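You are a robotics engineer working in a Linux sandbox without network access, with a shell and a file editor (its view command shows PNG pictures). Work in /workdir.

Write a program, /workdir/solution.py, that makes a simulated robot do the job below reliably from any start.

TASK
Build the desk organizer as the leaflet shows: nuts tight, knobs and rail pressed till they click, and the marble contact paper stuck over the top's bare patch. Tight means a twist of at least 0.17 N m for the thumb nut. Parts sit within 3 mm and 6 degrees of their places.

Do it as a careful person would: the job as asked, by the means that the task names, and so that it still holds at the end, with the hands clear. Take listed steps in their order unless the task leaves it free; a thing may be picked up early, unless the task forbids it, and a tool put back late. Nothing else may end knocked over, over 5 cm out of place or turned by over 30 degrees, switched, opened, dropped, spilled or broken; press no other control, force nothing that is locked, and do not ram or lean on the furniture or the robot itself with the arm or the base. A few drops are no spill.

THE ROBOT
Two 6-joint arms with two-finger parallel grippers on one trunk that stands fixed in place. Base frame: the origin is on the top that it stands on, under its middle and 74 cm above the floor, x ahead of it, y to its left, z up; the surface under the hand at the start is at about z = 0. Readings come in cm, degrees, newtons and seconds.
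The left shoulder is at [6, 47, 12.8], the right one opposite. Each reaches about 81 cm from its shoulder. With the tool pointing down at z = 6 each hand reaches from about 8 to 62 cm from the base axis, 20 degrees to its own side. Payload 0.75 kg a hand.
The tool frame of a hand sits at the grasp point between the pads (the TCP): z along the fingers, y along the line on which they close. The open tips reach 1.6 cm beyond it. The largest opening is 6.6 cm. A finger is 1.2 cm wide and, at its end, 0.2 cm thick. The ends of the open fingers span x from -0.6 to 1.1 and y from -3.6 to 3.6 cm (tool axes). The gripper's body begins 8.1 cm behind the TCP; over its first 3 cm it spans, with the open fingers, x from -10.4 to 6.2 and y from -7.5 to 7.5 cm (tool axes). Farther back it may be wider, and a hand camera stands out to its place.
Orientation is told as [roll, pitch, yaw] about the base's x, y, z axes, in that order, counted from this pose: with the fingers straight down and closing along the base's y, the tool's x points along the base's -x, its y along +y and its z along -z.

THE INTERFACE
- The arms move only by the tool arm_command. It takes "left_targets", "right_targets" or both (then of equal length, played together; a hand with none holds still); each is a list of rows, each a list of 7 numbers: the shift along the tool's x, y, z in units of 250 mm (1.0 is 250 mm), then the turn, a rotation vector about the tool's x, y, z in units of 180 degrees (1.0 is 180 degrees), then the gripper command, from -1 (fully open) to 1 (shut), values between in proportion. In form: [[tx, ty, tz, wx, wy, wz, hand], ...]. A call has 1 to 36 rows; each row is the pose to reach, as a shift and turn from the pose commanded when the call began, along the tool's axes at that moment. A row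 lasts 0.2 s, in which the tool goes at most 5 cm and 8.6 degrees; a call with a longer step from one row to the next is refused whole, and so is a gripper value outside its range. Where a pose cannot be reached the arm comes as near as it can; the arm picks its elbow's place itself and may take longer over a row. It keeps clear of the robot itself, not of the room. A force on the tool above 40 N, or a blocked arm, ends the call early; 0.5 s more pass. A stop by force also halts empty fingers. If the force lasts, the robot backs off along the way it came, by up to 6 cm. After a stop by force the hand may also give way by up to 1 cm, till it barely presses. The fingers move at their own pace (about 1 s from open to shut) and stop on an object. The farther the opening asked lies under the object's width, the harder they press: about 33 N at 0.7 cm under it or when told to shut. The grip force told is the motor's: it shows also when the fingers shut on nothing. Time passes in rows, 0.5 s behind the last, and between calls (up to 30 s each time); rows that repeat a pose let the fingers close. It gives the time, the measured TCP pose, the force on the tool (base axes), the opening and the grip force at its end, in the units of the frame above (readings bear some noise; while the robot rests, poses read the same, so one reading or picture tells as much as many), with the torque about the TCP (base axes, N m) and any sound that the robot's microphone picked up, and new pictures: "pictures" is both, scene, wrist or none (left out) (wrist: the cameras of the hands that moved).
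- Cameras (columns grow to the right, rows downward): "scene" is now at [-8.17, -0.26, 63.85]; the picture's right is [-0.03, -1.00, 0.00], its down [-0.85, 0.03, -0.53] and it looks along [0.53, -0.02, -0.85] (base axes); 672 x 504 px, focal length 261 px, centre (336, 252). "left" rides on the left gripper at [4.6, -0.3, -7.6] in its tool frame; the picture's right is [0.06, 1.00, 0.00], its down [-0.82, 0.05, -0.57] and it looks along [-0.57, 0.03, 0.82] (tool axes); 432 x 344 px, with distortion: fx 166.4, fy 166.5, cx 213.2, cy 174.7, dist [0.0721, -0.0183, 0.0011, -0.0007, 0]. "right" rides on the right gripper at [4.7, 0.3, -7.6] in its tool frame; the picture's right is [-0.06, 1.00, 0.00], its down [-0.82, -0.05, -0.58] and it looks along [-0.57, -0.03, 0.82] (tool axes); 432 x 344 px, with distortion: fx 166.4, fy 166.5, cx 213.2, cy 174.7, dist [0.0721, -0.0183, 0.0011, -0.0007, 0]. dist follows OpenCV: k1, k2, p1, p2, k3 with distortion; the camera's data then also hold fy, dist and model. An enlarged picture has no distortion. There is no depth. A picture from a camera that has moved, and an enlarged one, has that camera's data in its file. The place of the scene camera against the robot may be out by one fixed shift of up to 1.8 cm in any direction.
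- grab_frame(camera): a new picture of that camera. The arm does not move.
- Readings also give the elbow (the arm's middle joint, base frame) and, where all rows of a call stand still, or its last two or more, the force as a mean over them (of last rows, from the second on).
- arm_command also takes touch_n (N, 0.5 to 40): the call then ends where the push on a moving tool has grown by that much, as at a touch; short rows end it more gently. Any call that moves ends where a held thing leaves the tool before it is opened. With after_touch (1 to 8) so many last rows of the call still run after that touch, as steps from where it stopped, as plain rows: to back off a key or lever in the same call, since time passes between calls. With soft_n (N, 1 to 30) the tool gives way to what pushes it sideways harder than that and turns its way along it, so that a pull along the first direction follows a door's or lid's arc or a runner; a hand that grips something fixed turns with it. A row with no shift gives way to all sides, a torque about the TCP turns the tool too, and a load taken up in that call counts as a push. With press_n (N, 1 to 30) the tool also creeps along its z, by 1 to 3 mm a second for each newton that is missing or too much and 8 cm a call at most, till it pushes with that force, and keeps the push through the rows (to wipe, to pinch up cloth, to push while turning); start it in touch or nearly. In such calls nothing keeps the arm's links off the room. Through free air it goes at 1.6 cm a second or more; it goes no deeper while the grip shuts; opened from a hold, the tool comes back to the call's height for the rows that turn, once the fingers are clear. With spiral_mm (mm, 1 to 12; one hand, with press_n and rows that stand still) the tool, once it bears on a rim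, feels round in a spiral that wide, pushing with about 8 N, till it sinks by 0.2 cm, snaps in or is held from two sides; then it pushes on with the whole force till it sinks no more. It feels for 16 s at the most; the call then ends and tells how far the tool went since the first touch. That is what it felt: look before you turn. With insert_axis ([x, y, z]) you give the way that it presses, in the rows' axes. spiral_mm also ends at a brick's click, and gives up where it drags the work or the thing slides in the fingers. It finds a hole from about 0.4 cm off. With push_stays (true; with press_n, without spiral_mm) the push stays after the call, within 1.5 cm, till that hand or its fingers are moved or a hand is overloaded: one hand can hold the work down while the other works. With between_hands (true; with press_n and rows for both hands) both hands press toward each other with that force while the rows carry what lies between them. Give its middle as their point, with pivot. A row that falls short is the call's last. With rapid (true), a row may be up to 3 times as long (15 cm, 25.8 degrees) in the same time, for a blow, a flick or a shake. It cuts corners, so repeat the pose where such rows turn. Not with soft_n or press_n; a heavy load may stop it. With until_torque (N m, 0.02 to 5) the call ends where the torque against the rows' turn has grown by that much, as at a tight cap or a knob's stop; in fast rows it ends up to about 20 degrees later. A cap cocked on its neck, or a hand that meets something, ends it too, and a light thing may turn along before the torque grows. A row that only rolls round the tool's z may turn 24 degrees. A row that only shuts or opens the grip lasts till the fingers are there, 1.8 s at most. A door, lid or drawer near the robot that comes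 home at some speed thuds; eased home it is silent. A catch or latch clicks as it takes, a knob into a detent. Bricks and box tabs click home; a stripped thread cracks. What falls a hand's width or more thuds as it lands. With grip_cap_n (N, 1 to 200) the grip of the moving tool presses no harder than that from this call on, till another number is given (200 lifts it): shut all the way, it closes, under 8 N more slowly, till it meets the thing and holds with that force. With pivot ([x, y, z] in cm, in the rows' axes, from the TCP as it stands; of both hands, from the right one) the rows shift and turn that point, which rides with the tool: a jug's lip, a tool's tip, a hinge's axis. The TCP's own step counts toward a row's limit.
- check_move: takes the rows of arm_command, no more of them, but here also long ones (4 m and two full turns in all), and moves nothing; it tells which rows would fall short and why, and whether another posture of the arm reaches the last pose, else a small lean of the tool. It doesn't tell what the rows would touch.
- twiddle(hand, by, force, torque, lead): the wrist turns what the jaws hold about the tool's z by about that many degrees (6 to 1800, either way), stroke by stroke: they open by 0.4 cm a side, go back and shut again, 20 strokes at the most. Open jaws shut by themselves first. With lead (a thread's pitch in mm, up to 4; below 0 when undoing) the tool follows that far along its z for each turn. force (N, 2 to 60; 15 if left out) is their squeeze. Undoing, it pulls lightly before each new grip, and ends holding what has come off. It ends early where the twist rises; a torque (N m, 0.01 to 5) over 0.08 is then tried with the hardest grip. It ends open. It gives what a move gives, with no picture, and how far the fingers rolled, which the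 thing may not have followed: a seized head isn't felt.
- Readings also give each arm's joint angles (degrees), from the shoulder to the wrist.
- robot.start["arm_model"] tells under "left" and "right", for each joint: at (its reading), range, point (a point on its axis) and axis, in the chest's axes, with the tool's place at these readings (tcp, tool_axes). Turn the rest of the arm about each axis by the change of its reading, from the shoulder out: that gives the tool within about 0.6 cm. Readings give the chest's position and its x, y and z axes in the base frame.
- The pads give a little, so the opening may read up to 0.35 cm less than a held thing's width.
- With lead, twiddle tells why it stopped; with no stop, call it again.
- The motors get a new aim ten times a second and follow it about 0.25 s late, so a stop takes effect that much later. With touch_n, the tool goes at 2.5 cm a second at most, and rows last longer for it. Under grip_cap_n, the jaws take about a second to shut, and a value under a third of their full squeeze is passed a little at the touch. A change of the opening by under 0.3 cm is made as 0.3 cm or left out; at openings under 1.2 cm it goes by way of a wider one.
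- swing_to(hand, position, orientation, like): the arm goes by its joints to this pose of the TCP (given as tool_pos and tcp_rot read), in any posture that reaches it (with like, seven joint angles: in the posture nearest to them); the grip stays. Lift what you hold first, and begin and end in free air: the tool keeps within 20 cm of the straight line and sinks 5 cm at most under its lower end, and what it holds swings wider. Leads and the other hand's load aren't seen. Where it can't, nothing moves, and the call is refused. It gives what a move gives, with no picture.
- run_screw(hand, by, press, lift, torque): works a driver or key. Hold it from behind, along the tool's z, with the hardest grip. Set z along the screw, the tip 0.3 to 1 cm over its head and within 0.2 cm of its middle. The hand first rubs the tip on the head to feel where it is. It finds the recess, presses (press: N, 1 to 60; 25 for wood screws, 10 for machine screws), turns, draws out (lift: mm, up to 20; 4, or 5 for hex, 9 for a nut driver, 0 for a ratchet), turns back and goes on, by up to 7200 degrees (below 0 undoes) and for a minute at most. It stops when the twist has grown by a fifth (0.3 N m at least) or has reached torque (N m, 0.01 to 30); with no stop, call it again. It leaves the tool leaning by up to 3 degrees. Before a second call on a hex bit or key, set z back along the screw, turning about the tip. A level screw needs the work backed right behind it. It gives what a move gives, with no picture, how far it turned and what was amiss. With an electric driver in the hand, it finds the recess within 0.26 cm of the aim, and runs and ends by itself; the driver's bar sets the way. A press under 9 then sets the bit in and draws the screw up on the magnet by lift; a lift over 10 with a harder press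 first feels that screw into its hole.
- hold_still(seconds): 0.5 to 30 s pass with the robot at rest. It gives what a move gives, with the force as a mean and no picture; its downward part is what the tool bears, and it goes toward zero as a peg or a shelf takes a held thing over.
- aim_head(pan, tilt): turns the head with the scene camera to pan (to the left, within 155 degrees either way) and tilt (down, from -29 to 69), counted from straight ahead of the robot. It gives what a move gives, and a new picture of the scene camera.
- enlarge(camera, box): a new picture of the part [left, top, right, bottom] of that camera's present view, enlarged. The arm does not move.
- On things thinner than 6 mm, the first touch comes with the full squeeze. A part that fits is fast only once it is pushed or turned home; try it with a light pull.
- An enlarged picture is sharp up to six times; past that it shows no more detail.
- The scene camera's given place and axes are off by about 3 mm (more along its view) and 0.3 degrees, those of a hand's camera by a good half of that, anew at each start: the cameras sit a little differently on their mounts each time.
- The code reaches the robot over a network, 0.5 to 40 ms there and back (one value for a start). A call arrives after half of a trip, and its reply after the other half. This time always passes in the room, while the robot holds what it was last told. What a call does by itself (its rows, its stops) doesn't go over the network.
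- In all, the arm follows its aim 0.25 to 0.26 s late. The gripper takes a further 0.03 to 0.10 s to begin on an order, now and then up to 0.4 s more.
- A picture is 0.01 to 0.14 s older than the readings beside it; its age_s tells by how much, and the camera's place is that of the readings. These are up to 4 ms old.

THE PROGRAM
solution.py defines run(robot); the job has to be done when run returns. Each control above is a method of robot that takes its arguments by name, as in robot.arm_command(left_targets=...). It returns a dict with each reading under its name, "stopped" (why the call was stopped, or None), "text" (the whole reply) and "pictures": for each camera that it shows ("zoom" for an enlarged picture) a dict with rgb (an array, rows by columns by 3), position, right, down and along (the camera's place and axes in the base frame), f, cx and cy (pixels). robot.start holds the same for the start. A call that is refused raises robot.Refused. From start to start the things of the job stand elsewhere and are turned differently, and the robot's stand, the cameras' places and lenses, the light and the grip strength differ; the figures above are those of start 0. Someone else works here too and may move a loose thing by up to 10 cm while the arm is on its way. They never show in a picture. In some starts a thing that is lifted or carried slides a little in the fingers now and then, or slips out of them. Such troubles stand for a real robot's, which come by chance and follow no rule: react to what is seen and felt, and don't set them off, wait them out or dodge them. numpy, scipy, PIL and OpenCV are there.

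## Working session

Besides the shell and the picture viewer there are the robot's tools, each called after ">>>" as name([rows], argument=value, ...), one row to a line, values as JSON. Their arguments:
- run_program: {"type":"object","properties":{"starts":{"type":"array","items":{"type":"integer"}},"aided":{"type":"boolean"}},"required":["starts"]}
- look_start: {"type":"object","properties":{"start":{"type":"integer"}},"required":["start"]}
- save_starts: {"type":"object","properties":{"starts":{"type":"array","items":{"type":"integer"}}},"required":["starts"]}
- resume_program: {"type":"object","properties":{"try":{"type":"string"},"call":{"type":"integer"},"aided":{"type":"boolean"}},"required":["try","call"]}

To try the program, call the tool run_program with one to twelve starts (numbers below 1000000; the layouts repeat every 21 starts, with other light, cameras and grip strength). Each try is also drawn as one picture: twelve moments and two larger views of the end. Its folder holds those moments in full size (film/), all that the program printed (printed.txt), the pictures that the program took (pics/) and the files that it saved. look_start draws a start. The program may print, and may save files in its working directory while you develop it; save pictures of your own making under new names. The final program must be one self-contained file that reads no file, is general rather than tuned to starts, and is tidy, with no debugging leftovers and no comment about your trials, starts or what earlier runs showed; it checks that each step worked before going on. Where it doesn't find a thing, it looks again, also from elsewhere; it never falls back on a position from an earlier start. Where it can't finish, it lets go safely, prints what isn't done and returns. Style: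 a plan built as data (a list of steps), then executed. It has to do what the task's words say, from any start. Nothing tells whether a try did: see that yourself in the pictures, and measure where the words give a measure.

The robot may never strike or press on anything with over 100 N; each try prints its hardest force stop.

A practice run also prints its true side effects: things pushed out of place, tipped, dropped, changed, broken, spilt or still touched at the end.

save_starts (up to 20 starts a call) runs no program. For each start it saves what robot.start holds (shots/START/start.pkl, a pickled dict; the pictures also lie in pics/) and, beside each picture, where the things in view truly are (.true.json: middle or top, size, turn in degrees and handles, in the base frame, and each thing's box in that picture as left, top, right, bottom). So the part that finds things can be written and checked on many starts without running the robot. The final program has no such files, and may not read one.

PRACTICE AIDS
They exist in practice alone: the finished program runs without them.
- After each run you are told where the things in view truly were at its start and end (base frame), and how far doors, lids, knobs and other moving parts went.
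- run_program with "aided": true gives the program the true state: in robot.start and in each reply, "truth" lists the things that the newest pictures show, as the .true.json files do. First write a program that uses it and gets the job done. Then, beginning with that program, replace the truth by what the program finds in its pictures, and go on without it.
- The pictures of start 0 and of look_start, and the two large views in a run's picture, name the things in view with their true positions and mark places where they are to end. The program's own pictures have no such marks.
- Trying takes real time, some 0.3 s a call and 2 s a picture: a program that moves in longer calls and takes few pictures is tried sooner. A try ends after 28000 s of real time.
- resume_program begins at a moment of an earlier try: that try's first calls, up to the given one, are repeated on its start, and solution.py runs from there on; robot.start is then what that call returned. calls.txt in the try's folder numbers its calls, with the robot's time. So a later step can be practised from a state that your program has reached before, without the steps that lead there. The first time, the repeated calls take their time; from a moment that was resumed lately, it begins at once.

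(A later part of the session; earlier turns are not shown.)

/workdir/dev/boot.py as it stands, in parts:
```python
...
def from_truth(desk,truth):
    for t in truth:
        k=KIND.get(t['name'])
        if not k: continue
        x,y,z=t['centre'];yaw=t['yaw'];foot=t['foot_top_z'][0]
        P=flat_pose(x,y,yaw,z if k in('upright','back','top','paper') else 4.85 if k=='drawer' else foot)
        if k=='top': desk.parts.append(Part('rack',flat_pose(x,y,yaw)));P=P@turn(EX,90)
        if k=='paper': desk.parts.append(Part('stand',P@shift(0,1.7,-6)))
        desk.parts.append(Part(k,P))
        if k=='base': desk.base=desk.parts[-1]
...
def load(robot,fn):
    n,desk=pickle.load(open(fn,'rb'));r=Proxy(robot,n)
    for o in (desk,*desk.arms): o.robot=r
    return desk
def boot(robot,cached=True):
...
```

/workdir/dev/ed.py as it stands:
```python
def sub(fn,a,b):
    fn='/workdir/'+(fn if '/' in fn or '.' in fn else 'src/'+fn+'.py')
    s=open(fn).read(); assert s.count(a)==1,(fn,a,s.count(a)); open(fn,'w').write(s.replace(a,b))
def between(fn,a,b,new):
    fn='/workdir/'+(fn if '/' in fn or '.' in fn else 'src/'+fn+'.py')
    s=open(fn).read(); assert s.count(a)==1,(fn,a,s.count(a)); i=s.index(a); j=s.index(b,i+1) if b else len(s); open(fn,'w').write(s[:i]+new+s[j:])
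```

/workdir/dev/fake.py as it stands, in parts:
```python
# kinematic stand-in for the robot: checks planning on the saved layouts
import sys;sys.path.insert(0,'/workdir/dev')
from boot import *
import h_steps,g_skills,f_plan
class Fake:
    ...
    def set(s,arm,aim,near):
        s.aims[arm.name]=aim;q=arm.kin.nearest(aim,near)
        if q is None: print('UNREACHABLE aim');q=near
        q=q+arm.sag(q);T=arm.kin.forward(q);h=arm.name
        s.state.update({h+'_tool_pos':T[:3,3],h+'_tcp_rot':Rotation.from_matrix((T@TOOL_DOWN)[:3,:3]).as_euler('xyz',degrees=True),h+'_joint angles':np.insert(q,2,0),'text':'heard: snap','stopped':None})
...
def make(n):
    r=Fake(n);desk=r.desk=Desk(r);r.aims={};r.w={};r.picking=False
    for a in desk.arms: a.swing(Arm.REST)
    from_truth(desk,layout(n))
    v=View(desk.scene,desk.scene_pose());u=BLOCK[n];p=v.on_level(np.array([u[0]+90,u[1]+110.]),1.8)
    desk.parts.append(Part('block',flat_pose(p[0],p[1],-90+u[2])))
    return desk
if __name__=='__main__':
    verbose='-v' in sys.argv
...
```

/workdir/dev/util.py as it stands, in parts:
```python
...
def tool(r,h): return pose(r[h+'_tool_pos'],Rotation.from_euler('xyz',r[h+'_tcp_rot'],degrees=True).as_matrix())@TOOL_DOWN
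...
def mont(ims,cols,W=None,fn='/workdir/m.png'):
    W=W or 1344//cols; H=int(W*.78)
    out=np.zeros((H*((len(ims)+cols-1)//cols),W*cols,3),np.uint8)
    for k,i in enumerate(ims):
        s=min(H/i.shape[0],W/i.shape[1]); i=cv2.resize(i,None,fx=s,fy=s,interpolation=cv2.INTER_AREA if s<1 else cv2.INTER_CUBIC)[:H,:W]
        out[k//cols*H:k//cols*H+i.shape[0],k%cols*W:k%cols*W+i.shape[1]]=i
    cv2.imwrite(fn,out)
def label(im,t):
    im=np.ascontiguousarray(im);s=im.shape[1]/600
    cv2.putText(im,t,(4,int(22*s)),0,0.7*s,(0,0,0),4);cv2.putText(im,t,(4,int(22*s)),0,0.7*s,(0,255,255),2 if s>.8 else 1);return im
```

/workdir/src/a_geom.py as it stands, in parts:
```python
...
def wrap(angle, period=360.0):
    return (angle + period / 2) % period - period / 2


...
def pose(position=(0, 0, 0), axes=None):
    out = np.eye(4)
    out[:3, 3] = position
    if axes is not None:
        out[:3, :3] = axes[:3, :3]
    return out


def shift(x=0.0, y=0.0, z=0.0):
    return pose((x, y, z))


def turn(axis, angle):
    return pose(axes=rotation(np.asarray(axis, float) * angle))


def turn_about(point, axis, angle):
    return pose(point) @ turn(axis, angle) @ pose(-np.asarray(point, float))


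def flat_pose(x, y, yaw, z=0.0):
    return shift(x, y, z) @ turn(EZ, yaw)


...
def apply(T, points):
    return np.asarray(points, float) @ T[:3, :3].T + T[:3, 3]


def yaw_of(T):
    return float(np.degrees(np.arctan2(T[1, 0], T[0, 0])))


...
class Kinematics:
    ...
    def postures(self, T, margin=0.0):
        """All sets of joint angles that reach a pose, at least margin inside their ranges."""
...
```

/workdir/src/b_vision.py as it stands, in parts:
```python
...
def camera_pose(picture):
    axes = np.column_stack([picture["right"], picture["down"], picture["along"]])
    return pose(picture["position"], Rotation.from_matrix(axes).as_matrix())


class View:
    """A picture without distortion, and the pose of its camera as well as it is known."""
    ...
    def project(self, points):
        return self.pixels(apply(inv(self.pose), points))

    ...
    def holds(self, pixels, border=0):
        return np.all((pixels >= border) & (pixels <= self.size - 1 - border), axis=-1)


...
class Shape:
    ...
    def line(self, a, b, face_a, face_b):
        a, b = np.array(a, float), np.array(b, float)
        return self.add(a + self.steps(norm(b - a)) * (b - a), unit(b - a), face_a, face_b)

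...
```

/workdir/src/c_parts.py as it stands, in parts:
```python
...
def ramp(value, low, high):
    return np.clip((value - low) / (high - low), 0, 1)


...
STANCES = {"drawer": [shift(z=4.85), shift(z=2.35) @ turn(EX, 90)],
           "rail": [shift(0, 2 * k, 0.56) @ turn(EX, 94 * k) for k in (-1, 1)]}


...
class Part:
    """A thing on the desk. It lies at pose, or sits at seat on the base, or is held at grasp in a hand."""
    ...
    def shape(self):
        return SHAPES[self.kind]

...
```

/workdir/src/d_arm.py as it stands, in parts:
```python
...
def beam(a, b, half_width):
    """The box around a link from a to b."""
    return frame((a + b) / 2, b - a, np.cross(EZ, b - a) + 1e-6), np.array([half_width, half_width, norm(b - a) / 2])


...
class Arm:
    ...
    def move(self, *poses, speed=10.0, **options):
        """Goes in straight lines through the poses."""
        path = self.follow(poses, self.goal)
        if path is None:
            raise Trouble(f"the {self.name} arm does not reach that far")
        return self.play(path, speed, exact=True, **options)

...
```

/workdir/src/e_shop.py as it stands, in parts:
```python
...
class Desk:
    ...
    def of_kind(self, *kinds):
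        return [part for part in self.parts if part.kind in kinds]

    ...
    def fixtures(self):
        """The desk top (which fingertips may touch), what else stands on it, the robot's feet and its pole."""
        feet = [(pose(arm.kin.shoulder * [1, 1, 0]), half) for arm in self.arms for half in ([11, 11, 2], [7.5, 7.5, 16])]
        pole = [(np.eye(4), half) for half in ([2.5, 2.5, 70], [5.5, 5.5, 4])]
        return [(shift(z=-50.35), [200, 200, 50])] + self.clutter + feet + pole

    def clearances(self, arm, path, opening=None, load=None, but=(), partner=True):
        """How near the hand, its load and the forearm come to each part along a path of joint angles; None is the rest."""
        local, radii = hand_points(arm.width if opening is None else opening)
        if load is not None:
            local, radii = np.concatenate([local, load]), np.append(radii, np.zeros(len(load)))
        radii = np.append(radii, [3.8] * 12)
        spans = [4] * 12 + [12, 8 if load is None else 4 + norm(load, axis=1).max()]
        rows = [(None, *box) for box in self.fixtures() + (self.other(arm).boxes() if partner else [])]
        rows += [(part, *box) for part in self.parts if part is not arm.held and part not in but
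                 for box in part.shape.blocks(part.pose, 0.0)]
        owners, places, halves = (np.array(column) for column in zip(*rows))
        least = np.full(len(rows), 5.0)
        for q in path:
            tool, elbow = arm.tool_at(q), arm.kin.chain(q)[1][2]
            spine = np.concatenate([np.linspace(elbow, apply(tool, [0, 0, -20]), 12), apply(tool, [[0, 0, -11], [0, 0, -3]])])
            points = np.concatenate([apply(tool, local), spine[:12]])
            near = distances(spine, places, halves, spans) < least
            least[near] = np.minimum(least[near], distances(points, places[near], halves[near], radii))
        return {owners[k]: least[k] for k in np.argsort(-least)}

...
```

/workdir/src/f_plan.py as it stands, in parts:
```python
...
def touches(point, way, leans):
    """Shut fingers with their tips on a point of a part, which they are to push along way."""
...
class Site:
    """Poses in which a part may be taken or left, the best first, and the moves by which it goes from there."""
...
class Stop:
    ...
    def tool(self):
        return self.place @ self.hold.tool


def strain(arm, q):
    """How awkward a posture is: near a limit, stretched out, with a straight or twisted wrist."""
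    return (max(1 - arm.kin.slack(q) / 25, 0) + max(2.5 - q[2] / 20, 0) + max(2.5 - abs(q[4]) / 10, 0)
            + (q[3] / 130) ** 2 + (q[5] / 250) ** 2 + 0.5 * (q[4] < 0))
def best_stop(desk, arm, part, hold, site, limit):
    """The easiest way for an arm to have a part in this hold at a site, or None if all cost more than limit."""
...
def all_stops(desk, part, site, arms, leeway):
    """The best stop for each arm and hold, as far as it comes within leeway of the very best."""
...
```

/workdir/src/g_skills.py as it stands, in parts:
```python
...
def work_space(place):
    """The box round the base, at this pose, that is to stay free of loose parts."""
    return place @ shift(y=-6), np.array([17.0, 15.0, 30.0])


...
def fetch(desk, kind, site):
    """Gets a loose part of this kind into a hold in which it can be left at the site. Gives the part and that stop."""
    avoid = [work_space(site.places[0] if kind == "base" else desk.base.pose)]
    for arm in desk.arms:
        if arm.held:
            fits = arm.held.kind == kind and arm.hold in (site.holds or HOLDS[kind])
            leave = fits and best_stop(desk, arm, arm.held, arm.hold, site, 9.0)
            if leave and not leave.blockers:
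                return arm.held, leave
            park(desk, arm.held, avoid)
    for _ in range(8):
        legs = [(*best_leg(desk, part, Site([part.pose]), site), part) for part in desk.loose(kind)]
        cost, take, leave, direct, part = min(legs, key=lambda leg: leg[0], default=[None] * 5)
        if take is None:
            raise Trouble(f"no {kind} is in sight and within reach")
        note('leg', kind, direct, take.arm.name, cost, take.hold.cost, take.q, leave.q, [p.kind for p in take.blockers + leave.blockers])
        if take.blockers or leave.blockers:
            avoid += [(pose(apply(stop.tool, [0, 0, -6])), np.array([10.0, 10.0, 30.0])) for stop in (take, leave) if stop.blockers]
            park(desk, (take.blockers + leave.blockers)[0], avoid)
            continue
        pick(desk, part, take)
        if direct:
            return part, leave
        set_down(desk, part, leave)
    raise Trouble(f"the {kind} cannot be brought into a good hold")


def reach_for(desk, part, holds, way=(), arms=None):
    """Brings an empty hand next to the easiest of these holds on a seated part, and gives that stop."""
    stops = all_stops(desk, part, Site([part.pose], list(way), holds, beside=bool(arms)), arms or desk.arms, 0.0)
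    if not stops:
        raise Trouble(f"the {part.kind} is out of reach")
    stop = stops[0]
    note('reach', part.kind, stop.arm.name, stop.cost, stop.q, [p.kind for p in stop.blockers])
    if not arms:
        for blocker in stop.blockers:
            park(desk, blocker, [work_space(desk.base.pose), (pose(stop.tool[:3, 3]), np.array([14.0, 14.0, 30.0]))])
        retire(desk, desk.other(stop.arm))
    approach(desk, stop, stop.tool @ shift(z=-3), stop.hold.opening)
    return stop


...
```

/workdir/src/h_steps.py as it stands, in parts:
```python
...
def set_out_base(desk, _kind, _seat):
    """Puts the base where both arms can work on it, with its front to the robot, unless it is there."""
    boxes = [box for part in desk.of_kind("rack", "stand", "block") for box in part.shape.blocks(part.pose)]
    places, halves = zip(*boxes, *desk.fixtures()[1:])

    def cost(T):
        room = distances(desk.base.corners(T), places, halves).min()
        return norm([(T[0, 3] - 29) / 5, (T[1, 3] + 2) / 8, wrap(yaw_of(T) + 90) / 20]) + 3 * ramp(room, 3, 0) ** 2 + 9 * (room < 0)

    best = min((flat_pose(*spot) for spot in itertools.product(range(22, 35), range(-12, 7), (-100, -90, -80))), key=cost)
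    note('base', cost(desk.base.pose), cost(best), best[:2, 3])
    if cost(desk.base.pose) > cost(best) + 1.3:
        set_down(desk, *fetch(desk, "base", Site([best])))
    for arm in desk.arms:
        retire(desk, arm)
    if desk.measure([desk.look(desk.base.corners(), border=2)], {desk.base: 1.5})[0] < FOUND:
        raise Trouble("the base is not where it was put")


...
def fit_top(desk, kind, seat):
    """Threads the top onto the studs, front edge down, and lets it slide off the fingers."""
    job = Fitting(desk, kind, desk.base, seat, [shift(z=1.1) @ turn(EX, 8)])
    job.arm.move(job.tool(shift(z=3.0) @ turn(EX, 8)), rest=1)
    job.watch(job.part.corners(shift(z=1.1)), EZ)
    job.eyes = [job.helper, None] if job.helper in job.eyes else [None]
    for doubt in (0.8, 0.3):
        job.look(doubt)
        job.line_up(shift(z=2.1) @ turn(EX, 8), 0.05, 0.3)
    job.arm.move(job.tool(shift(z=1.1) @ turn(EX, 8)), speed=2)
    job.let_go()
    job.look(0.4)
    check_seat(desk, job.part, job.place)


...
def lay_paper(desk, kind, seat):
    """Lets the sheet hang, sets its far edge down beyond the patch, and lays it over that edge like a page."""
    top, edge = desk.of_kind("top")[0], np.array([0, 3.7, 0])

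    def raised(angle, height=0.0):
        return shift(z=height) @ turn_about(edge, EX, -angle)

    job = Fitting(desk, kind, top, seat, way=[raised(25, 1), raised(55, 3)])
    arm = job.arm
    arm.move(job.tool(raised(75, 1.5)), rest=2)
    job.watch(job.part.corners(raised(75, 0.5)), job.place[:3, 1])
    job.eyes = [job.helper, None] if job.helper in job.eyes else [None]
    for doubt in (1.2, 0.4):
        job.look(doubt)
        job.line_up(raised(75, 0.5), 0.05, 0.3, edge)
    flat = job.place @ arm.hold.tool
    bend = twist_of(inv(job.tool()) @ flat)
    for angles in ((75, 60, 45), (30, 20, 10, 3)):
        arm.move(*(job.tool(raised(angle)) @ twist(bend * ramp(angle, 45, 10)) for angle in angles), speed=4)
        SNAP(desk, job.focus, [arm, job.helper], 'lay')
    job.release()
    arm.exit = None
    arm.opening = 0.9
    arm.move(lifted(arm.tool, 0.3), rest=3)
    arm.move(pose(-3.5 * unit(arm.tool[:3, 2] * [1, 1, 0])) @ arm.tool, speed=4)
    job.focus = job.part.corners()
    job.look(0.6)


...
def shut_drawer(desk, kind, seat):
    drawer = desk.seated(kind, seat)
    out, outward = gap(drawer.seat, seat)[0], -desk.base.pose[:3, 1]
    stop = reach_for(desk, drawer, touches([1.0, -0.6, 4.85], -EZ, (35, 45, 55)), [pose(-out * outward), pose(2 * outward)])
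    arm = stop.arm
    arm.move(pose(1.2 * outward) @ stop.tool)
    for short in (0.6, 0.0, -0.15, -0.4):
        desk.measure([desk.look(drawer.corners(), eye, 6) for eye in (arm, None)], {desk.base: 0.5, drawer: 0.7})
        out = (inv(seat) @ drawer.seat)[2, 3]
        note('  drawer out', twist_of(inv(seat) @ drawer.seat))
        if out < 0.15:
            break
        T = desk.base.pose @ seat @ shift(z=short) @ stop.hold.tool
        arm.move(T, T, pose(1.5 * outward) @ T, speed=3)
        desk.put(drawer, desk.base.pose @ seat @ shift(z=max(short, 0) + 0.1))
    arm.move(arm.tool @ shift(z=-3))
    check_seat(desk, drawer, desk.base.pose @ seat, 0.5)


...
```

```bash
cd /workdir && python3 - <<'E'
import sys;sys.path.insert(0,'/workdir/dev')
from ed import *
sub('c_parts',''',
           "rail": [shift(0, 2 * k, 0.56) @ turn(EX, 94 * k) for k in (-1, 1)]}''',''', "rail": [shift(0, 2, 0.62) @ turn(EX, 95)]}''')
sub('e_shop','''if part is not arm.held and part not in but
''','''if part is not arm.held and part not in but
                 and (part.kind != "paper" or part.seat is None)
''')
sub('h_steps','top, seat, way=[raised','top, seat, [shift(z=1.8)], [raised')
sub('h_steps','(30, 20, 10, 3)','(30, 20, 12, 8)')
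sub('h_steps','ramp(angle, 45, 10))','ramp(angle, 45, 8) * (1 - 8 / PAPER_PITCH))')
sub('h_steps','arm.opening = 0.9','arm.opening = 0.7')
sub('h_steps','touches([1.0, -0.6, 4.85], -EZ, (35, 45, 55))','touches([0, -1.3, 4.85], -EZ, (40, 50, 60))')
sub('dev/boot.py',"        if k=='top':","        if k=='rail' and t['tilt']>45: P=flat_pose(x,y,yaw)@STANCES['rail'][0]\n        if k=='top':")
E
(timeout 570 python3 dev/fake.py 0 1 2 3 4 5 6 > /tmp/a 2>&1 &  timeout 570 python3 dev/fake.py 7 8 9 10 11 12 13 > /tmp/b 2>&1; wait); cat /tmp/a /tmp/b
```

```text
0 upriL1 upriL0 upriL2 backL2 topL3 (L3) nutL1 nut*R4 nutR1 (L0) (R0) papeR8 PARK:tall cup papeR5 (L0) railR1 drawR5 PARK:knob drawR1 [11s] (L2) draw*R4 drawL1 (L4) knobL2 (R0) [7s] knobL3 (R0) tallR0 shorR1 sim 645 cpu 64
1 baseR4 PARK:knob baseR0 upriL1 upriL0 upriL2 backL2 
   !!lay the top on: Trouble('no top is in sight and within reach')
 (L3) nut*R4 nutL1 nut*R4 nutR1 (L0) (R0) papeR10 PARK:knob papeR6 (L0) railL0 draw*R4 drawL1 [12s] (L3) draw*R5 drawR2 
   !!push the right drawer in: Trouble('the drawer is out of reach')
 knobL3 (R0) [8s] 
   !!press the right knob in: Trouble('no knob is in sight and within reach')
 tallR0 shorR1 sim 613 cpu 68
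2 upriL1 upriL0 upriL1 backL2 topL7 
   !!lay the top on: Trouble('the rail cannot be put out of the way')
 (L3) nutL1 nutR1 (L0) (R0) 
   !!lay the paper over the patch: Trouble('no paper is in sight and within reach')
 (L0) railL8 draw*R5 drawL1 [26s] (L2) draw*R11 drawL8 PARK:short cup drawL4 
   !!slide the right drawer in: Trouble('the left arm does not reach that far')
 [6s] (L3) knobL2 (R0) knob*R7 knobL4 (R0) [9s] tallR0 shorR1 sim 598 cpu 82
3 upriL1 upriL0 upriL2 backL2 topL3 (L3) nut*R4 nutL1 nutR1 (L0) (R0) 
   !!lay the paper over the patch: Trouble('no paper is in sight and within reach')
 (R1) railR0 drawR1 [7s] (L3) draw*R8 drawR1 [11s] (R8) PARK:short cup knobL2 (R0) [7s] knobL2 (R0) tallR0 shorR1 sim 603 cpu 68
4 upriL1 upriL1 upriR5 backL2 
   !!lay the top on: Trouble('no top is in sight and within reach')
 (R3) nutR1 nutR1 (L0) (R0) papeR7 PARK:short cup papeR3 (R0) railR2 drawR2 (R3) draw*R4 drawR1 (R1) knobL3 (R0) 
   !!press the right knob in: Trouble('no knob is in sight and within reach')
 tallR0 shorR1 sim 553 cpu 40
5 upriL2 upriL1 upriR5 backL3 
   !!fit the back panel: Trouble('the left arm does not reach that far')
 
   !!lay the top on: Trouble('no top is in sight and within reach')
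 (R3) nut*R4 nutL1 [6s] nutR2 (L0) (R0) papeR5 (R0) 
   !!press the rail in: Trouble('no rail is in sight and within reach')
 [9s] drawR2 [7s] (L3) draw*R9 drawR5 PARK:knob drawR1 [15s] (R2) knobR2 (L0) [8s] knobR2 (L0) tallR0 shorR1 sim 589 cpu 73
6 baseR2 upriL1 upriL0 [6s] upriL2 backL1 topL7 PARK:knob topL3 (R3) nut*R4 nutL1 nutR1 (L0) (R0) 
   !!lay the paper over the patch: Trouble('no paper is in sight and within reach')
 [6s] (R1) railR0 draw*R5 drawL2 [10s] (L4) draw*R5 drawR2 (R3) knobL3 (R0) [7s] knobR3 (L0) tallR0 shorR1 sim 648 cpu 69
7 baseR4 
   !!set out the base: Trouble('the rail cannot be put out of the way')
 upriL1 upriL0 upriL2 backL2 topL3 (L3) nut*R4 nutL1 
   !!start the right nut: Trouble('no nut is in sight and within reach')
 (L0) 
   !!lay the paper over the patch: Trouble('no paper is in sight and within reach')
 (L0) railR0 drawR3 (L3) draw*R5 drawR2 [6s] (R4) knobL3 (R0) knobR3 (L0) tallR0 shorR1 sim 551 cpu 46
8 baseR4 PARK:knob baseR0 upriL1 upriL0 upriL2 backL1 
   !!lay the top on: Trouble('no top is in sight and within reach')
 (L3) nutL1 nutR1 (L0) (R0) 
   !!lay the paper over the patch: Trouble('no paper is in sight and within reach')
 (L0) railR2 draw*R4 drawL1 [16s] (L2) draw*R5 drawL2 (L4) knobL2 (R0) [6s] knobR3 
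   !!press the right knob in: Trouble('the right arm finds no free way')
 tallR0 shorR1 sim 574 cpu 70
9 baseR0 upriL1 upriL0 upriL2 backL1 
   !!lay the top on: Trouble('no top is in sight and within reach')
 (L3) nut*R4 nutL1 nutR1 (L0) (R0) papeR9 PARK:tall cup papeR9 PARK:tall cup papeR9 PARK:tall cup papeR9 PARK:tall cup papeR9 PARK:tall cup papeR9 PARK:tall cup papeR9 PARK:tall cup papeR9 PARK:tall cup 
   !!lay the paper over the patch: Trouble('the paper cannot be brought into a good hold')
 [9s] (L0) 
   !!press the paper down: Trouble('the left arm does not reach that far')
 railL0 drawR2 (L3) draw*R5 drawR2 
   !!push the right drawer in: Trouble('the drawer is out of reach')
 knobL2 (R0) [6s] 
   !!press the right knob in: Trouble('no knob is in sight and within reach')
 [22s] tallR0 shorR1 sim 578 cpu 76
10 upriL1 upriL0 upriL2 backL2 topL3 (L3) nut*R4 nutL1 nutR2 (L0) (R0) 
   !!lay the paper over the patch: Trouble('no paper is in sight and within reach')
 (L0) 
   !!press the rail in: Trouble('no rail is in sight and within reach')
 draw*R8 drawL5 PARK:short cup drawL1 [80s] (L2) draw*R5 drawR2 
   !!push the right drawer in: Trouble('the drawer is out of reach')
 knobR4 (L0) 
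   !!press the right knob in: Trouble('no knob is in sight and within reach')
 tallR0 shorR3 sim 548 cpu 128
11 baseR4 
   !!set out the base: Trouble('the rail cannot be put out of the way')
 upriL1 upriL0 upriL1 backL2 topL6 PARK:rail topL2 (L2) nut*R4 nutL1 nutR2 (L0) (R0) 
   !!lay the paper over the patch: Trouble('no paper is in sight and within reach')
 [8s] (L0) railR7 
   !!press the rail in: Trouble('the right arm finds no free way')
 drawL3 
   !!slide the left drawer in: Trouble('the left arm finds no free way')
 (L1) drawL2 (L1) knobL2 
   !!press the left knob in: Trouble('the left arm finds no free way')
 knobL2 (R0) tallR0 shorR1 sim 532 cpu 49
12 baseR4 PARK:nut baseR0 upriL1 upriL0 upriL2 backL1 topL4 (L3) nut*R4 nutL1 nutR1 (L0) (R0) 
   !!lay the paper over the patch: Trouble('no paper is in sight and within reach')
 (L0) 
   !!press the paper down: Trouble('the left arm does not reach that far')
 railR1 drawR6 PARK:short cup drawR2 [14s] (L3) draw*R5 drawR2 
   !!push the right drawer in: Trouble('the drawer is out of reach')
 knobL2 (R0) [7s] 
   !!press the right knob in: Trouble('no knob is in sight and within reach')
 [13s] tallR0 shorR2 sim 559 cpu 77
13 upriL1 upriL0 upriL2 backL2 
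   !!lay the top on: Trouble('no top is in sight and within reach')
 (L3) nut*R4 nutL1 nutR1 (L0) (R0) 
   !!lay the paper over the patch: Trouble('no paper is in sight and within reach')
 (L0) railR1 draw*R4 drawL1 [14s] (L2) draw*R6 drawR2 (L4) knobL3 (R0) [7s] knobR3 (L0) tallR0 shorR1 sim 599 cpu 64
```

```bash
cd /workdir && python3 - <<'E'
import sys;sys.path.insert(0,'/workdir/dev')
from ed import *
sub('h_steps','[shift(z=1.1) @ turn(EX, 8)])','[shift(z=1.2) @ turn(EX, 11)])')
sub('h_steps','job.arm.move(job.tool(shift(z=1.1) @ turn(EX, 8)), speed=2)','job.arm.move(job.tool(shift(z=1.45) @ turn(EX, 8)), job.tool(shift(z=1.15) @ turn(EX, 10)), speed=2)')
E
cat > dev/map.py <<'E'
from fake import *
desk=make(0);desk.parts=[desk.base];B=desk.base
print(desk.left.kin.limits.T)
def c(kind,site,arms,part=None):
    s=all_stops(desk,part or Part(kind,shift(0,0,99)),site,arms,0);return s[0].cost if s else 99
edge=np.array([0,3.7,0]);raised=lambda a,h:shift(z=h)@turn_about(edge,EX,-a)
def S(seat,offs=(np.eye(4),),way=UP,holds=None):
    P=B.pose@seat;return Site([P@o for o in offs],[P@m@inv(P) for m in way],holds)
L,R=[desk.left],[desk.right]
print('wallR top paper nutL nutR knobL(l,r) knobR(l,r) cup lyingrail')
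for yaw in (-110,-90,-75,-60,-45):
  for x in (20,25,30):
    for y in (-8,-2,4):
        B.pose=flat_pose(x,y,yaw)
        kn=[S(shift(MIDDLE+4*k,-.2,3.95)@turn(EX,90)@shift(z=4.15)) for k in(-1,1)]
        T=Part('top',B.pose@shift(MIDDLE,0,7))
        v=[c('upright',S(flat_pose(4.6,-.4,90,3.8)),L),c('top',S(shift(MIDDLE,0,7),[shift(z=1.2)@turn(EX,11)]),L)]
        desk.parts.append(T)
        v+=[c('paper',S(shift(MIDDLE,-1,7.4),[shift(z=1.8)],[raised(25,1),raised(55,3)]),R),
           c('nut',S(shift(-13.6,0,7.4),holds=HOLDS['nut'][:1]),L),c('nut',S(shift(6.8,0,7.4),holds=HOLDS['nut'][:1]),R),*[c('knob',k,a) for k in kn for a in(L,R)],c('tall cup',S(shift(12.5,2.9,1)),R),c('rail',S(shift(MIDDLE,4.6,6.7),holds=HOLDS['rail'][54:]),L+R)]
        desk.parts.pop()
        print(yaw,x,y,' '.join('  - ' if a>50 else f'{a:4.1f}' for a in v),flush=True)
E
cd dev && timeout 550 python3 map.py
```

```text
[[-175. -104.    2. -175. -105. -175.]
 [ 175.   70.  178.  175.  126.  175.]]
wallR top paper nutL nutR knobL(l,r) knobR(l,r) cup lyingrail
-110 20 -8  2.0  2.3  3.7  0.8  0.8  2.8   -    -    -   0.0  1.6
-110 20 -2  1.5  1.7  5.4  0.8  0.8  1.2   -    -    -   0.0  1.7
-110 20 4  1.4  1.3   -   0.8  0.8  1.0   -   2.1   -   0.0  2.1
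-110 25 -8  1.9  2.8  3.0  0.8  0.8  1.4  2.4  3.5  3.2  0.0  1.7
-110 25 -2  1.4  2.3  3.7  0.8  0.8  1.2  3.6  2.9   -   0.0  2.0
-110 25 4  1.4  1.7   -   0.8  0.8  1.1   -   1.4   -   0.0  2.5
-110 30 -8  1.9   -   1.8  0.8  0.8  1.1  1.2  2.4  2.3  0.0  2.0
-110 30 -2  1.4  2.8  5.3  0.8  0.8  1.1  1.5  1.3  1.6  0.0  2.5
-110 30 4  1.4  2.5   -   0.8  0.8  1.1  3.0  1.0  2.2  0.0  2.8
-90 20 -8   -   1.2  3.3  0.8  0.8   -    -    -   1.9  0.0  2.1
-90 20 -2  1.4  0.8  5.2  0.8  0.8  3.4   -    -    -   0.0  2.1
-90 20 4  1.4  0.8  5.2  0.8  0.8  1.2   -    -    -   0.0  2.1
-90 25 -8   -   1.6  2.3  0.8  0.8  3.9  3.5   -   1.4  0.0  2.4
-90 25 -2  1.5  1.1  3.2  0.8  0.8  2.3   -   4.1  3.7  0.0  2.6
-90 25 4  1.4  0.9  5.2  0.8  0.8  1.2   -   3.1  4.1  0.0  2.4
-90 30 -8   -   2.0  1.8  0.8  0.8  2.4  2.4  1.9  1.0  0.0  2.8
-90 30 -2  1.6  1.6  2.6  0.8  0.8  1.2  2.4  2.4  2.4  0.0  3.5
-90 30 4  1.5  1.1  3.4  0.8  0.8  0.9  2.3  1.9  2.4  0.0  2.6
-75 20 -8   -   0.7  2.3  0.8  0.8   -   3.9   -   1.1  0.0  1.9
-75 20 -2  1.4  0.4  3.4  0.8  0.8   -    -    -   2.8  0.0  1.6
-75 20 4  1.4  0.4   -   0.8  0.8  3.2   -    -    -   0.0  1.7
-75 25 -8   -   1.0  2.2  0.8  0.8   -   2.9   -   1.1  0.0  2.4
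-75 25 -2  2.0  0.6  3.1  0.8  0.8   -   4.1   -   1.7  0.0  1.9
-75 25 4  1.4  0.5   -   0.8  0.8  1.9   -   4.3  3.1  0.0  1.8
-75 30 -8   -   1.3  2.0  0.8  0.8  2.4  1.4  2.5  1.0  0.0  2.7
-75 30 -2  3.0  0.9  2.5  0.8  0.8  2.9  2.9  1.7  1.1  0.0  2.4
-75 30 4  1.4  0.7  3.3  0.8  0.8  1.9  2.4  1.6  1.9  0.0  2.0
-60 20 -8  4.1  0.5  2.2  0.8  0.8   -   2.1   -   1.1  0.0  1.6
-60 20 -2  1.5  0.3  3.0  0.8  0.8   -    -    -   1.4  0.0  1.5
-60 20 4  1.3  0.3  4.2  0.8  0.8   -    -    -   2.7  0.0  1.5
-60 25 -8   -   0.5  1.8  0.8  0.8   -   1.3   -   1.2  0.0  1.7
-60 25 -2  1.9  0.4  2.1  0.8  0.8   -   2.7   -   1.3  0.0  1.6
-60 25 4  1.4  0.3  3.0  0.8  0.8  3.5  4.4  2.6  1.8  0.0  1.5
-60 30 -8   -   0.8  1.9  0.8  0.8  3.3  1.3  3.6  1.1  0.0  2.0
-60 30 -2   -   0.5  2.0  0.8  0.8  2.3  1.4  2.4  1.2  0.0  1.7
-60 30 4  1.4  0.5  2.1  0.8  0.8  2.1  1.8  1.3  1.1  0.0  1.6
-45 20 -8  2.0  0.5  1.9  0.8  0.8   -   1.1   -   1.1  0.0  1.5
-45 20 -2  1.5  0.4  2.0  0.8  0.8   -   2.2   -   1.1  0.0  1.5
-45 20 4  1.3  0.4  2.5  0.8  0.8   -    -    -   1.2  0.0  1.5
-45 25 -8  3.1  0.4  1.9  0.8  0.8   -   1.1   -   1.0  0.0  1.5
-45 25 -2  1.5  0.4  2.2  0.8  0.8   -   1.4   -   1.0  0.0  1.5
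-45 25 4  1.3  0.4  2.5  0.8  0.8   -   2.9  2.0  1.1  0.0  1.4
-45 30 -8   -   0.6  1.9  0.8  0.8   -   1.0   -   1.0  0.0  1.7
-45 30 -2  2.1  0.4  1.9  0.8  0.8  2.1  1.1  3.0  1.0  0.0  1.5
-45 30 4  1.3  0.3  1.9  0.8  0.8  1.4  1.2  1.4  1.0  0.1  1.4
```

```bash
cd /workdir && ls runs/011_start0/film | head -20; python3 - <<'E'
import cv2
im=cv2.imread('/workdir/runs/011_start0/film.png');print(im.shape);h=im.shape[0]
cv2.imwrite('/workdir/m.png',im[int(h*.55):])
E
```

```text
00_0s.png
01_23s.png
02_47s.png
03_76s.png
04_106s.png
05_132s.png
06_164s.png
07_195s.png
08_220s.png
09_244s.png
10_292s.png
11_313s.png
(1000, 1280, 3)
```

View /workdir/m.png

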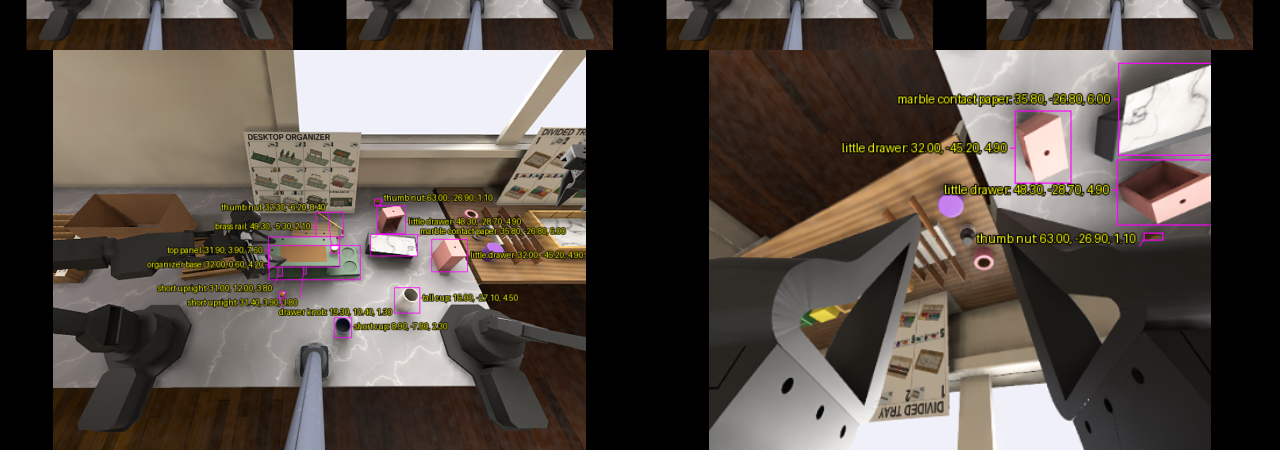

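```bash
cd /workdir && cat > dev/pole.py <<'E'
from util import *
ims=[]
for f in sorted(glob.glob('/workdir/runs/*/pics/*.json')):
    if 'true' in f: continue
    d=json.load(open(f))
    if 'position' not in d or d['position'][2]>55: continue
    d['rgb']=cv2.imread(f[:-5]+'.png')
    if d['rgb'] is None: continue
    d.setdefault('f',d.get('focal',d.get('fx')))
    v=View(d,camera_pose(d));P=np.array([[0,0,0],[0,0,14.]])
    if v.holds(v.project(P),10).all() and (apply(inv(v.pose),P)[:,2]>5).all() and abs(v.pose[1,3])>10:
        im=v.rgb.copy();a,b=v.project(np.array([[0,0,0],[0,0,30.]])).astype(int);cv2.line(im,tuple(a),tuple(b),(0,0,255));ims.append(label(im,f[14:26]+str(v.pose[:3,3].round())))
print(len(ims));mont(ims[::max(1,len(ims)//6)][:6],3)
for n in range(0,20,3): print(pickle.load(open(f'/workdir/shots/{n}/start.pkl','rb'))['pictures']['scene']['position'],end='')
E
cd dev; python3 pole.py
```

```text
10
[-8.17 -0.26 63.85][-7.6  -0.5  64.49][-8.95 -0.54 63.17][-7.06 -0.43 65.15][-7.82  0.46 64.24][-7.92 -0.78 64.15][-8.75  0.25 63.32]
```

View /workdir/m.png

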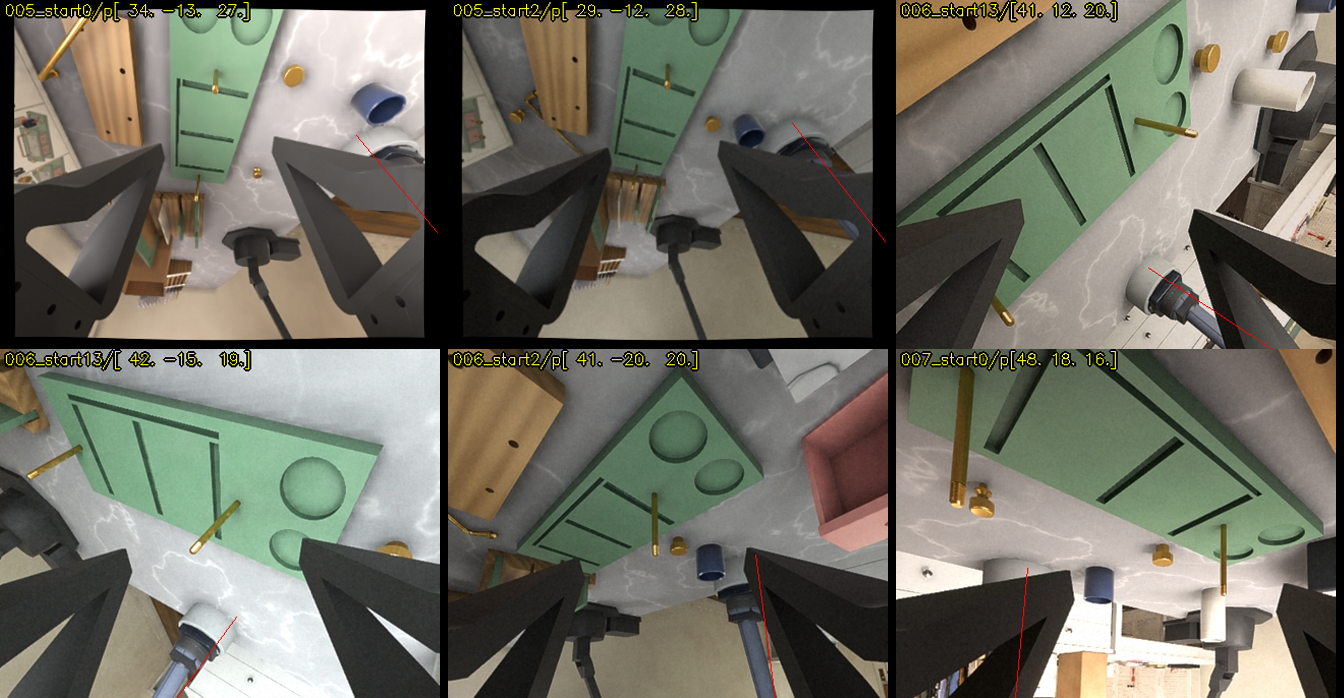

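```bash
cd /workdir && python3 - <<'E'
import sys;sys.path.insert(0,'/workdir/dev')
from ed import *
sub('e_shop','pole = [(np.eye(4), half) for half in ([2.5, 2.5, 70], [5.5, 5.5, 4])]','pole = [(np.eye(4), half) for half in ([3.8, 3.8, 11], [6, 6, 4.5])] + [beam(-EX + 8 * EZ, -14 * EX + 64 * EZ, 2.3)]')
sub('c_parts','"rail": [shift(0, 2, 0.62)','"rail": [np.eye(4), shift(0, 2, 0.62)')
sub('g_skills','''            avoid += [(pose(apply(stop.tool, [0, 0, -6])), np.array([10.0, 10.0, 30.0])) for stop in (take, leave) if stop.blockers]
''','''            avoid += [box for stop in (take, leave) if stop.blockers for box in stop.shadow()]
''')
sub('g_skills','[work_space(desk.base.pose), (pose(stop.tool[:3, 3]), np.array([14.0, 14.0, 30.0]))]','[work_space(desk.base.pose), *stop.shadow()]')
sub('f_plan','''        return self.place @ self.hold.tool
''','''        return self.place @ self.hold.tool

    def shadow(self):
        """Boxes over the part of the desk that lies under the hand."""
        return [(pose(apply(self.tool, [0, 0, -z])), np.array([8.0, 8.0, 40.0])) for z in (2, 10, 18, 26)]
''')
sub('h_steps','norm([(T[0, 3] - 29) / 5, (T[1, 3] + 2) / 8, wrap(yaw_of(T) + 90) / 20])','norm([(T[0, 3] - 30) / 5, (T[1, 3] + 1) / 8, wrap(yaw_of(T) + 80) / 25])')
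sub('h_steps','(-100, -90, -80)','(-100, -90, -80, -70, -60)')
sub('h_steps','3 * ramp(room, 3, 0) ** 2','2 * ramp(room, 2.5, 0) ** 2')
E
cat > dev/why.py <<'E'
from fake import *
import collections
def why(desk,part,site,arms=None):
    for arm in arms or desk.arms:
        out=[]
        for i,hold in enumerate(site.holds or HOLDS[part.kind]):
            r='.'
            for place in site.places:
              for spin in ALIKE[part.kind]:
                T=place@spin@hold.tool
                for q in arm.postures(T):
                    bad=[(o.kind[:3] if o else 'FIX') for o,v in desk.clearances(arm,[q],hold.opening,None,[part],False).items() if v<.1]
                    r='+'.join(bad) or 'path'
            s=best_stop(desk,arm,part,hold,site,20)
            out.append(f'{s.cost:.0f}' if s else r)
        if set(out)!={'.'}: print('  ',arm.name[0],' '.join(out))
def S(P,offs=(np.eye(4),),way=UP,holds=None): return Site([P@o for o in offs],[P@m@inv(P) for m in way],holds)
if __name__=='__main__':
  edge=np.array([0,3.7,0]);raised=lambda a,h:shift(z=h)@turn_about(edge,EX,-a)
  for n in map(int,sys.argv[2:]):
    desk=make(n);B=desk.base.pose;k=sys.argv[1];p=desk.of_kind(k)[0];print(n,p.pose[:2,3],round(yaw_of(p.pose)),B[:2,3])
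    desk.parts=[q for q in desk.parts if q.kind not in('upright','back')]
    if k!='top': desk.put(desk.of_kind('top')[0],B@shift(MIDDLE,0,7))
    why(desk,p,Site([p.pose]))
    why(desk,p,{'paper':S(B@shift(MIDDLE,-1,7.4),[shift(z=1.8)],[raised(25,1),raised(55,3)]),'top':S(B@shift(MIDDLE,0,7),[shift(z=1.2)@turn(EX,11)]),'rail':S(B@shift(MIDDLE,4.6,6.7))}[k],{'paper':[desk.right],'top':[desk.left]}.get(k))
E
cd dev; python3 why.py paper 2 3 7 8 10 13 16; python3 why.py top 4 5 8 13
```

```text
2 [ 33.9 -26.2] -89 [26.8  2. ]
   l bas+top+dra bas+dra bas+top+dra bas+dra . . . . . . . . . . . . . . bas+dra 8 . . . . . . . . . . . . . . . . . . . . . . . . . . . . . . . . . .
   r bas+top+dra bas+dra bas+top+dra bas+dra 6 5 5 5 5 5 7 10 nut+dra nut+dra FIX+nut+dra FIX+nut+dra 6 3 bas+dra 6 5 5 5 5 5 5 7 9 9 nut+dra FIX+dra+nut FIX+dra+nut FIX+nut FIX+nut path 5 4 5 5 5 5 5 6 9 9 nut+dra nut+dra FIX+nut FIX+nut FIX+nut FIX FIX path 5
   r . . . . . . . . path path FIX FIX path path path path top top . . . . . . path path FIX FIX FIX+sho FIX+sho 6 sho FIX+sho sho top top . . . . . FIX path sho FIX+sho FIX+sho FIX+sho FIX+sho FIX+sho sho FIX path path path
3 [ 26.9 -34.3] -93 [31.5 -1.7]
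   r 4 4 1 1 1 1 1 2 1 FIX FIX+dra FIX . . . . . . 4 2 1 1 1 1 1 FIX FIX+dra FIX . . . . . . . . 0 1 1 2 5 FIX+dra FIX+dra FIX+dra FIX+dra FIX+dra . . . . . . . FIX+dra
   r . . . . . . path path path path path 3 path path path path top top . . . . path path path path path path 2 2 path path path path top top . . . path path path path path path path 2 2 path path path path path path
7 [ 25.2 -34.2] -102 [28.3 -1.8]
   r 6 6 4 5 1 1 1 1 1 FIX 2 FIX FIX FIX . . . . 4 4 4 5 1 1 1 FIX 1 FIX FIX FIX . . . . . . 4 5 0 1 1 1 2 FIX FIX FIX FIX FIX . . . . . .
   r . . . . . . path path path path path path 2 path path path top top . . . . path path path path path path path path path path path path top top . . . . path path path path path path 2 2 path path path path path path
8 [ 30.9 -28.5] -62 [33.1  0.4]
   r 0 1 1 1 1 1 1 FIX FIX FIX . . FIX FIX FIX+sho 5 6 5 0 1 1 1 1 FIX FIX FIX . . . . FIX FIX+sho FIX+sho 5 5 4 0 1 1 FIX 2 FIX FIX FIX . . . FIX+sho FIX+sho sho sho 5 5 4
   r . . . . . . . . path path 2 2 2 path path path top top . . . . . . path path path 2 2 2 2 path path path top top . . . . . path path path 1 2 2 2 path path path path path path
10 [ 38.5 -26. ] -86 [29.7  0.9]
   l bas+top bas . . . . . . . . . . . . . . . . . . . . . . . . . . . . . . . . . . . . . . . . . . . . . . . . . . . .
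   r bas+top bas bas+top bas+tal bas+top bas+tal 5 5 5 5 5 5 tal path 5 1 2 1 bas bas+tal 6 6 5 5 5 5 5 5 5 6 tal path 1 1 1 1 1 5 5 5 5 5 5 5 5 5 tal path path path 1 1 1 1
   r . . . . . . path sho sho sho sho sho 6 sho sho path top top . . . . . . sho sho sho sho sho sho sho path path path top top . . . . sho sho sho sho sho sho sho 6 path path path path path path
13 [ 39.4 -28.7] -81 [28.   1.7]
   r 6 6 5 9 9 7 5 5 5 5 tal tal tal dra 6 5 6 5 4 9 5 9 5 5 5 5 6 6 tal path tal dra 6 6 5 5 1 6 2 5 5 5 5 5 tal path tal path dra dra 9 9 5 5
   r . . . . . . . . path path path path path path path path top top . . . . . . path path FIX FIX FIX FIX 2 path path path top top . . . . path path path path FIX FIX FIX FIX path path path path path path
16 [ 26. -31.] -75 [22.9  0.6]
   r bas+top 2 top 1 1 1 1 FIX 2 FIX . . . . . . FIX FIX kno+top 2 1 1 1 FIX 1 FIX FIX FIX . . . . . . FIX+nut FIX+nut 0 1 1 FIX 1 FIX FIX FIX . . . . . . . FIX+nut FIX+nut 6
   r 7 6 6 6 6 6 6 6 dra path . . . . . . . . top+dra top+dra 6 6 6 6 6 6 . . . . . . . . . . dra+top dra+top 6 6 6 6 6 2 . . . . . . . . . .
4 [29.8 26. ] -66 [ 32.2 -10.8]
   l 1 1 0 1 0 1 0 1 0 0 0 0 0 0 0 0 1 1 . . 0 1 0 1 0 1 0 1 0 0 0 0 0 0 1 1 . . 1 1 0 1 0 1 0 1 0 0 0 0 0 0 1 1
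   l . . . . . . . . . . . . . . 2 2 2 2 . . . . . . . . . . . . . . . . 3 3 . . . . . . . . . . . . . . . . blo bas+blo
5 [35.4 24.9] -95 [ 32.5 -10.4]
   l 0 1 0 0 0 0 0 0 0 0 0 0 0 0 0 0 1 0 1 1 0 0 0 0 0 0 0 0 0 0 0 0 0 0 1 0 path path 0 1 0 0 0 0 0 0 0 0 0 0 0 0 1 0
   r . . . . . . . . . . . . . . . . . . . . . . . . . . . . . . . . . . . . 3 1 . . . . . . . . . . . . . . . .
   l . . . . . . . . . . . . . . . . 1 1 . . . . . . . . . . . . . . . . 3 3 . . . . . . . . . . . . . . . . . .
8 [45.6 30.9] -114 [33.1  0.4]
   l 0 0 0 0 0 0 0 0 0 0 0 0 0 0 0 0 0 0 0 0 0 0 0 0 0 0 0 0 0 0 0 0 0 0 0 0 bas 0 0 0 0 0 0 0 0 0 0 0 0 0 0 0 0 0
   l . . . . . . . . . . . . . path 1 1 1 2 . . . . . . . . . . . . . . blo blo blo blo . . . . . . . . . . . . . . blo blo blo bas+blo
13 [45.  31.7] -98 [28.   1.7]
   l 0 0 0 0 0 0 0 0 0 0 0 0 0 0 0 0 0 0 0 1 0 0 0 0 0 0 0 0 0 0 0 0 0 0 0 0 0 1 0 0 0 0 0 0 0 0 0 0 0 0 0 0 0 0
   l . . . . . . . . . . . . 2 2 blo blo blo+rac blo+rac . . . . . . . . . . . . 2 2 blo blo blo blo . . . . . . . . . . . . 6 7 blo blo blo bas+blo
```

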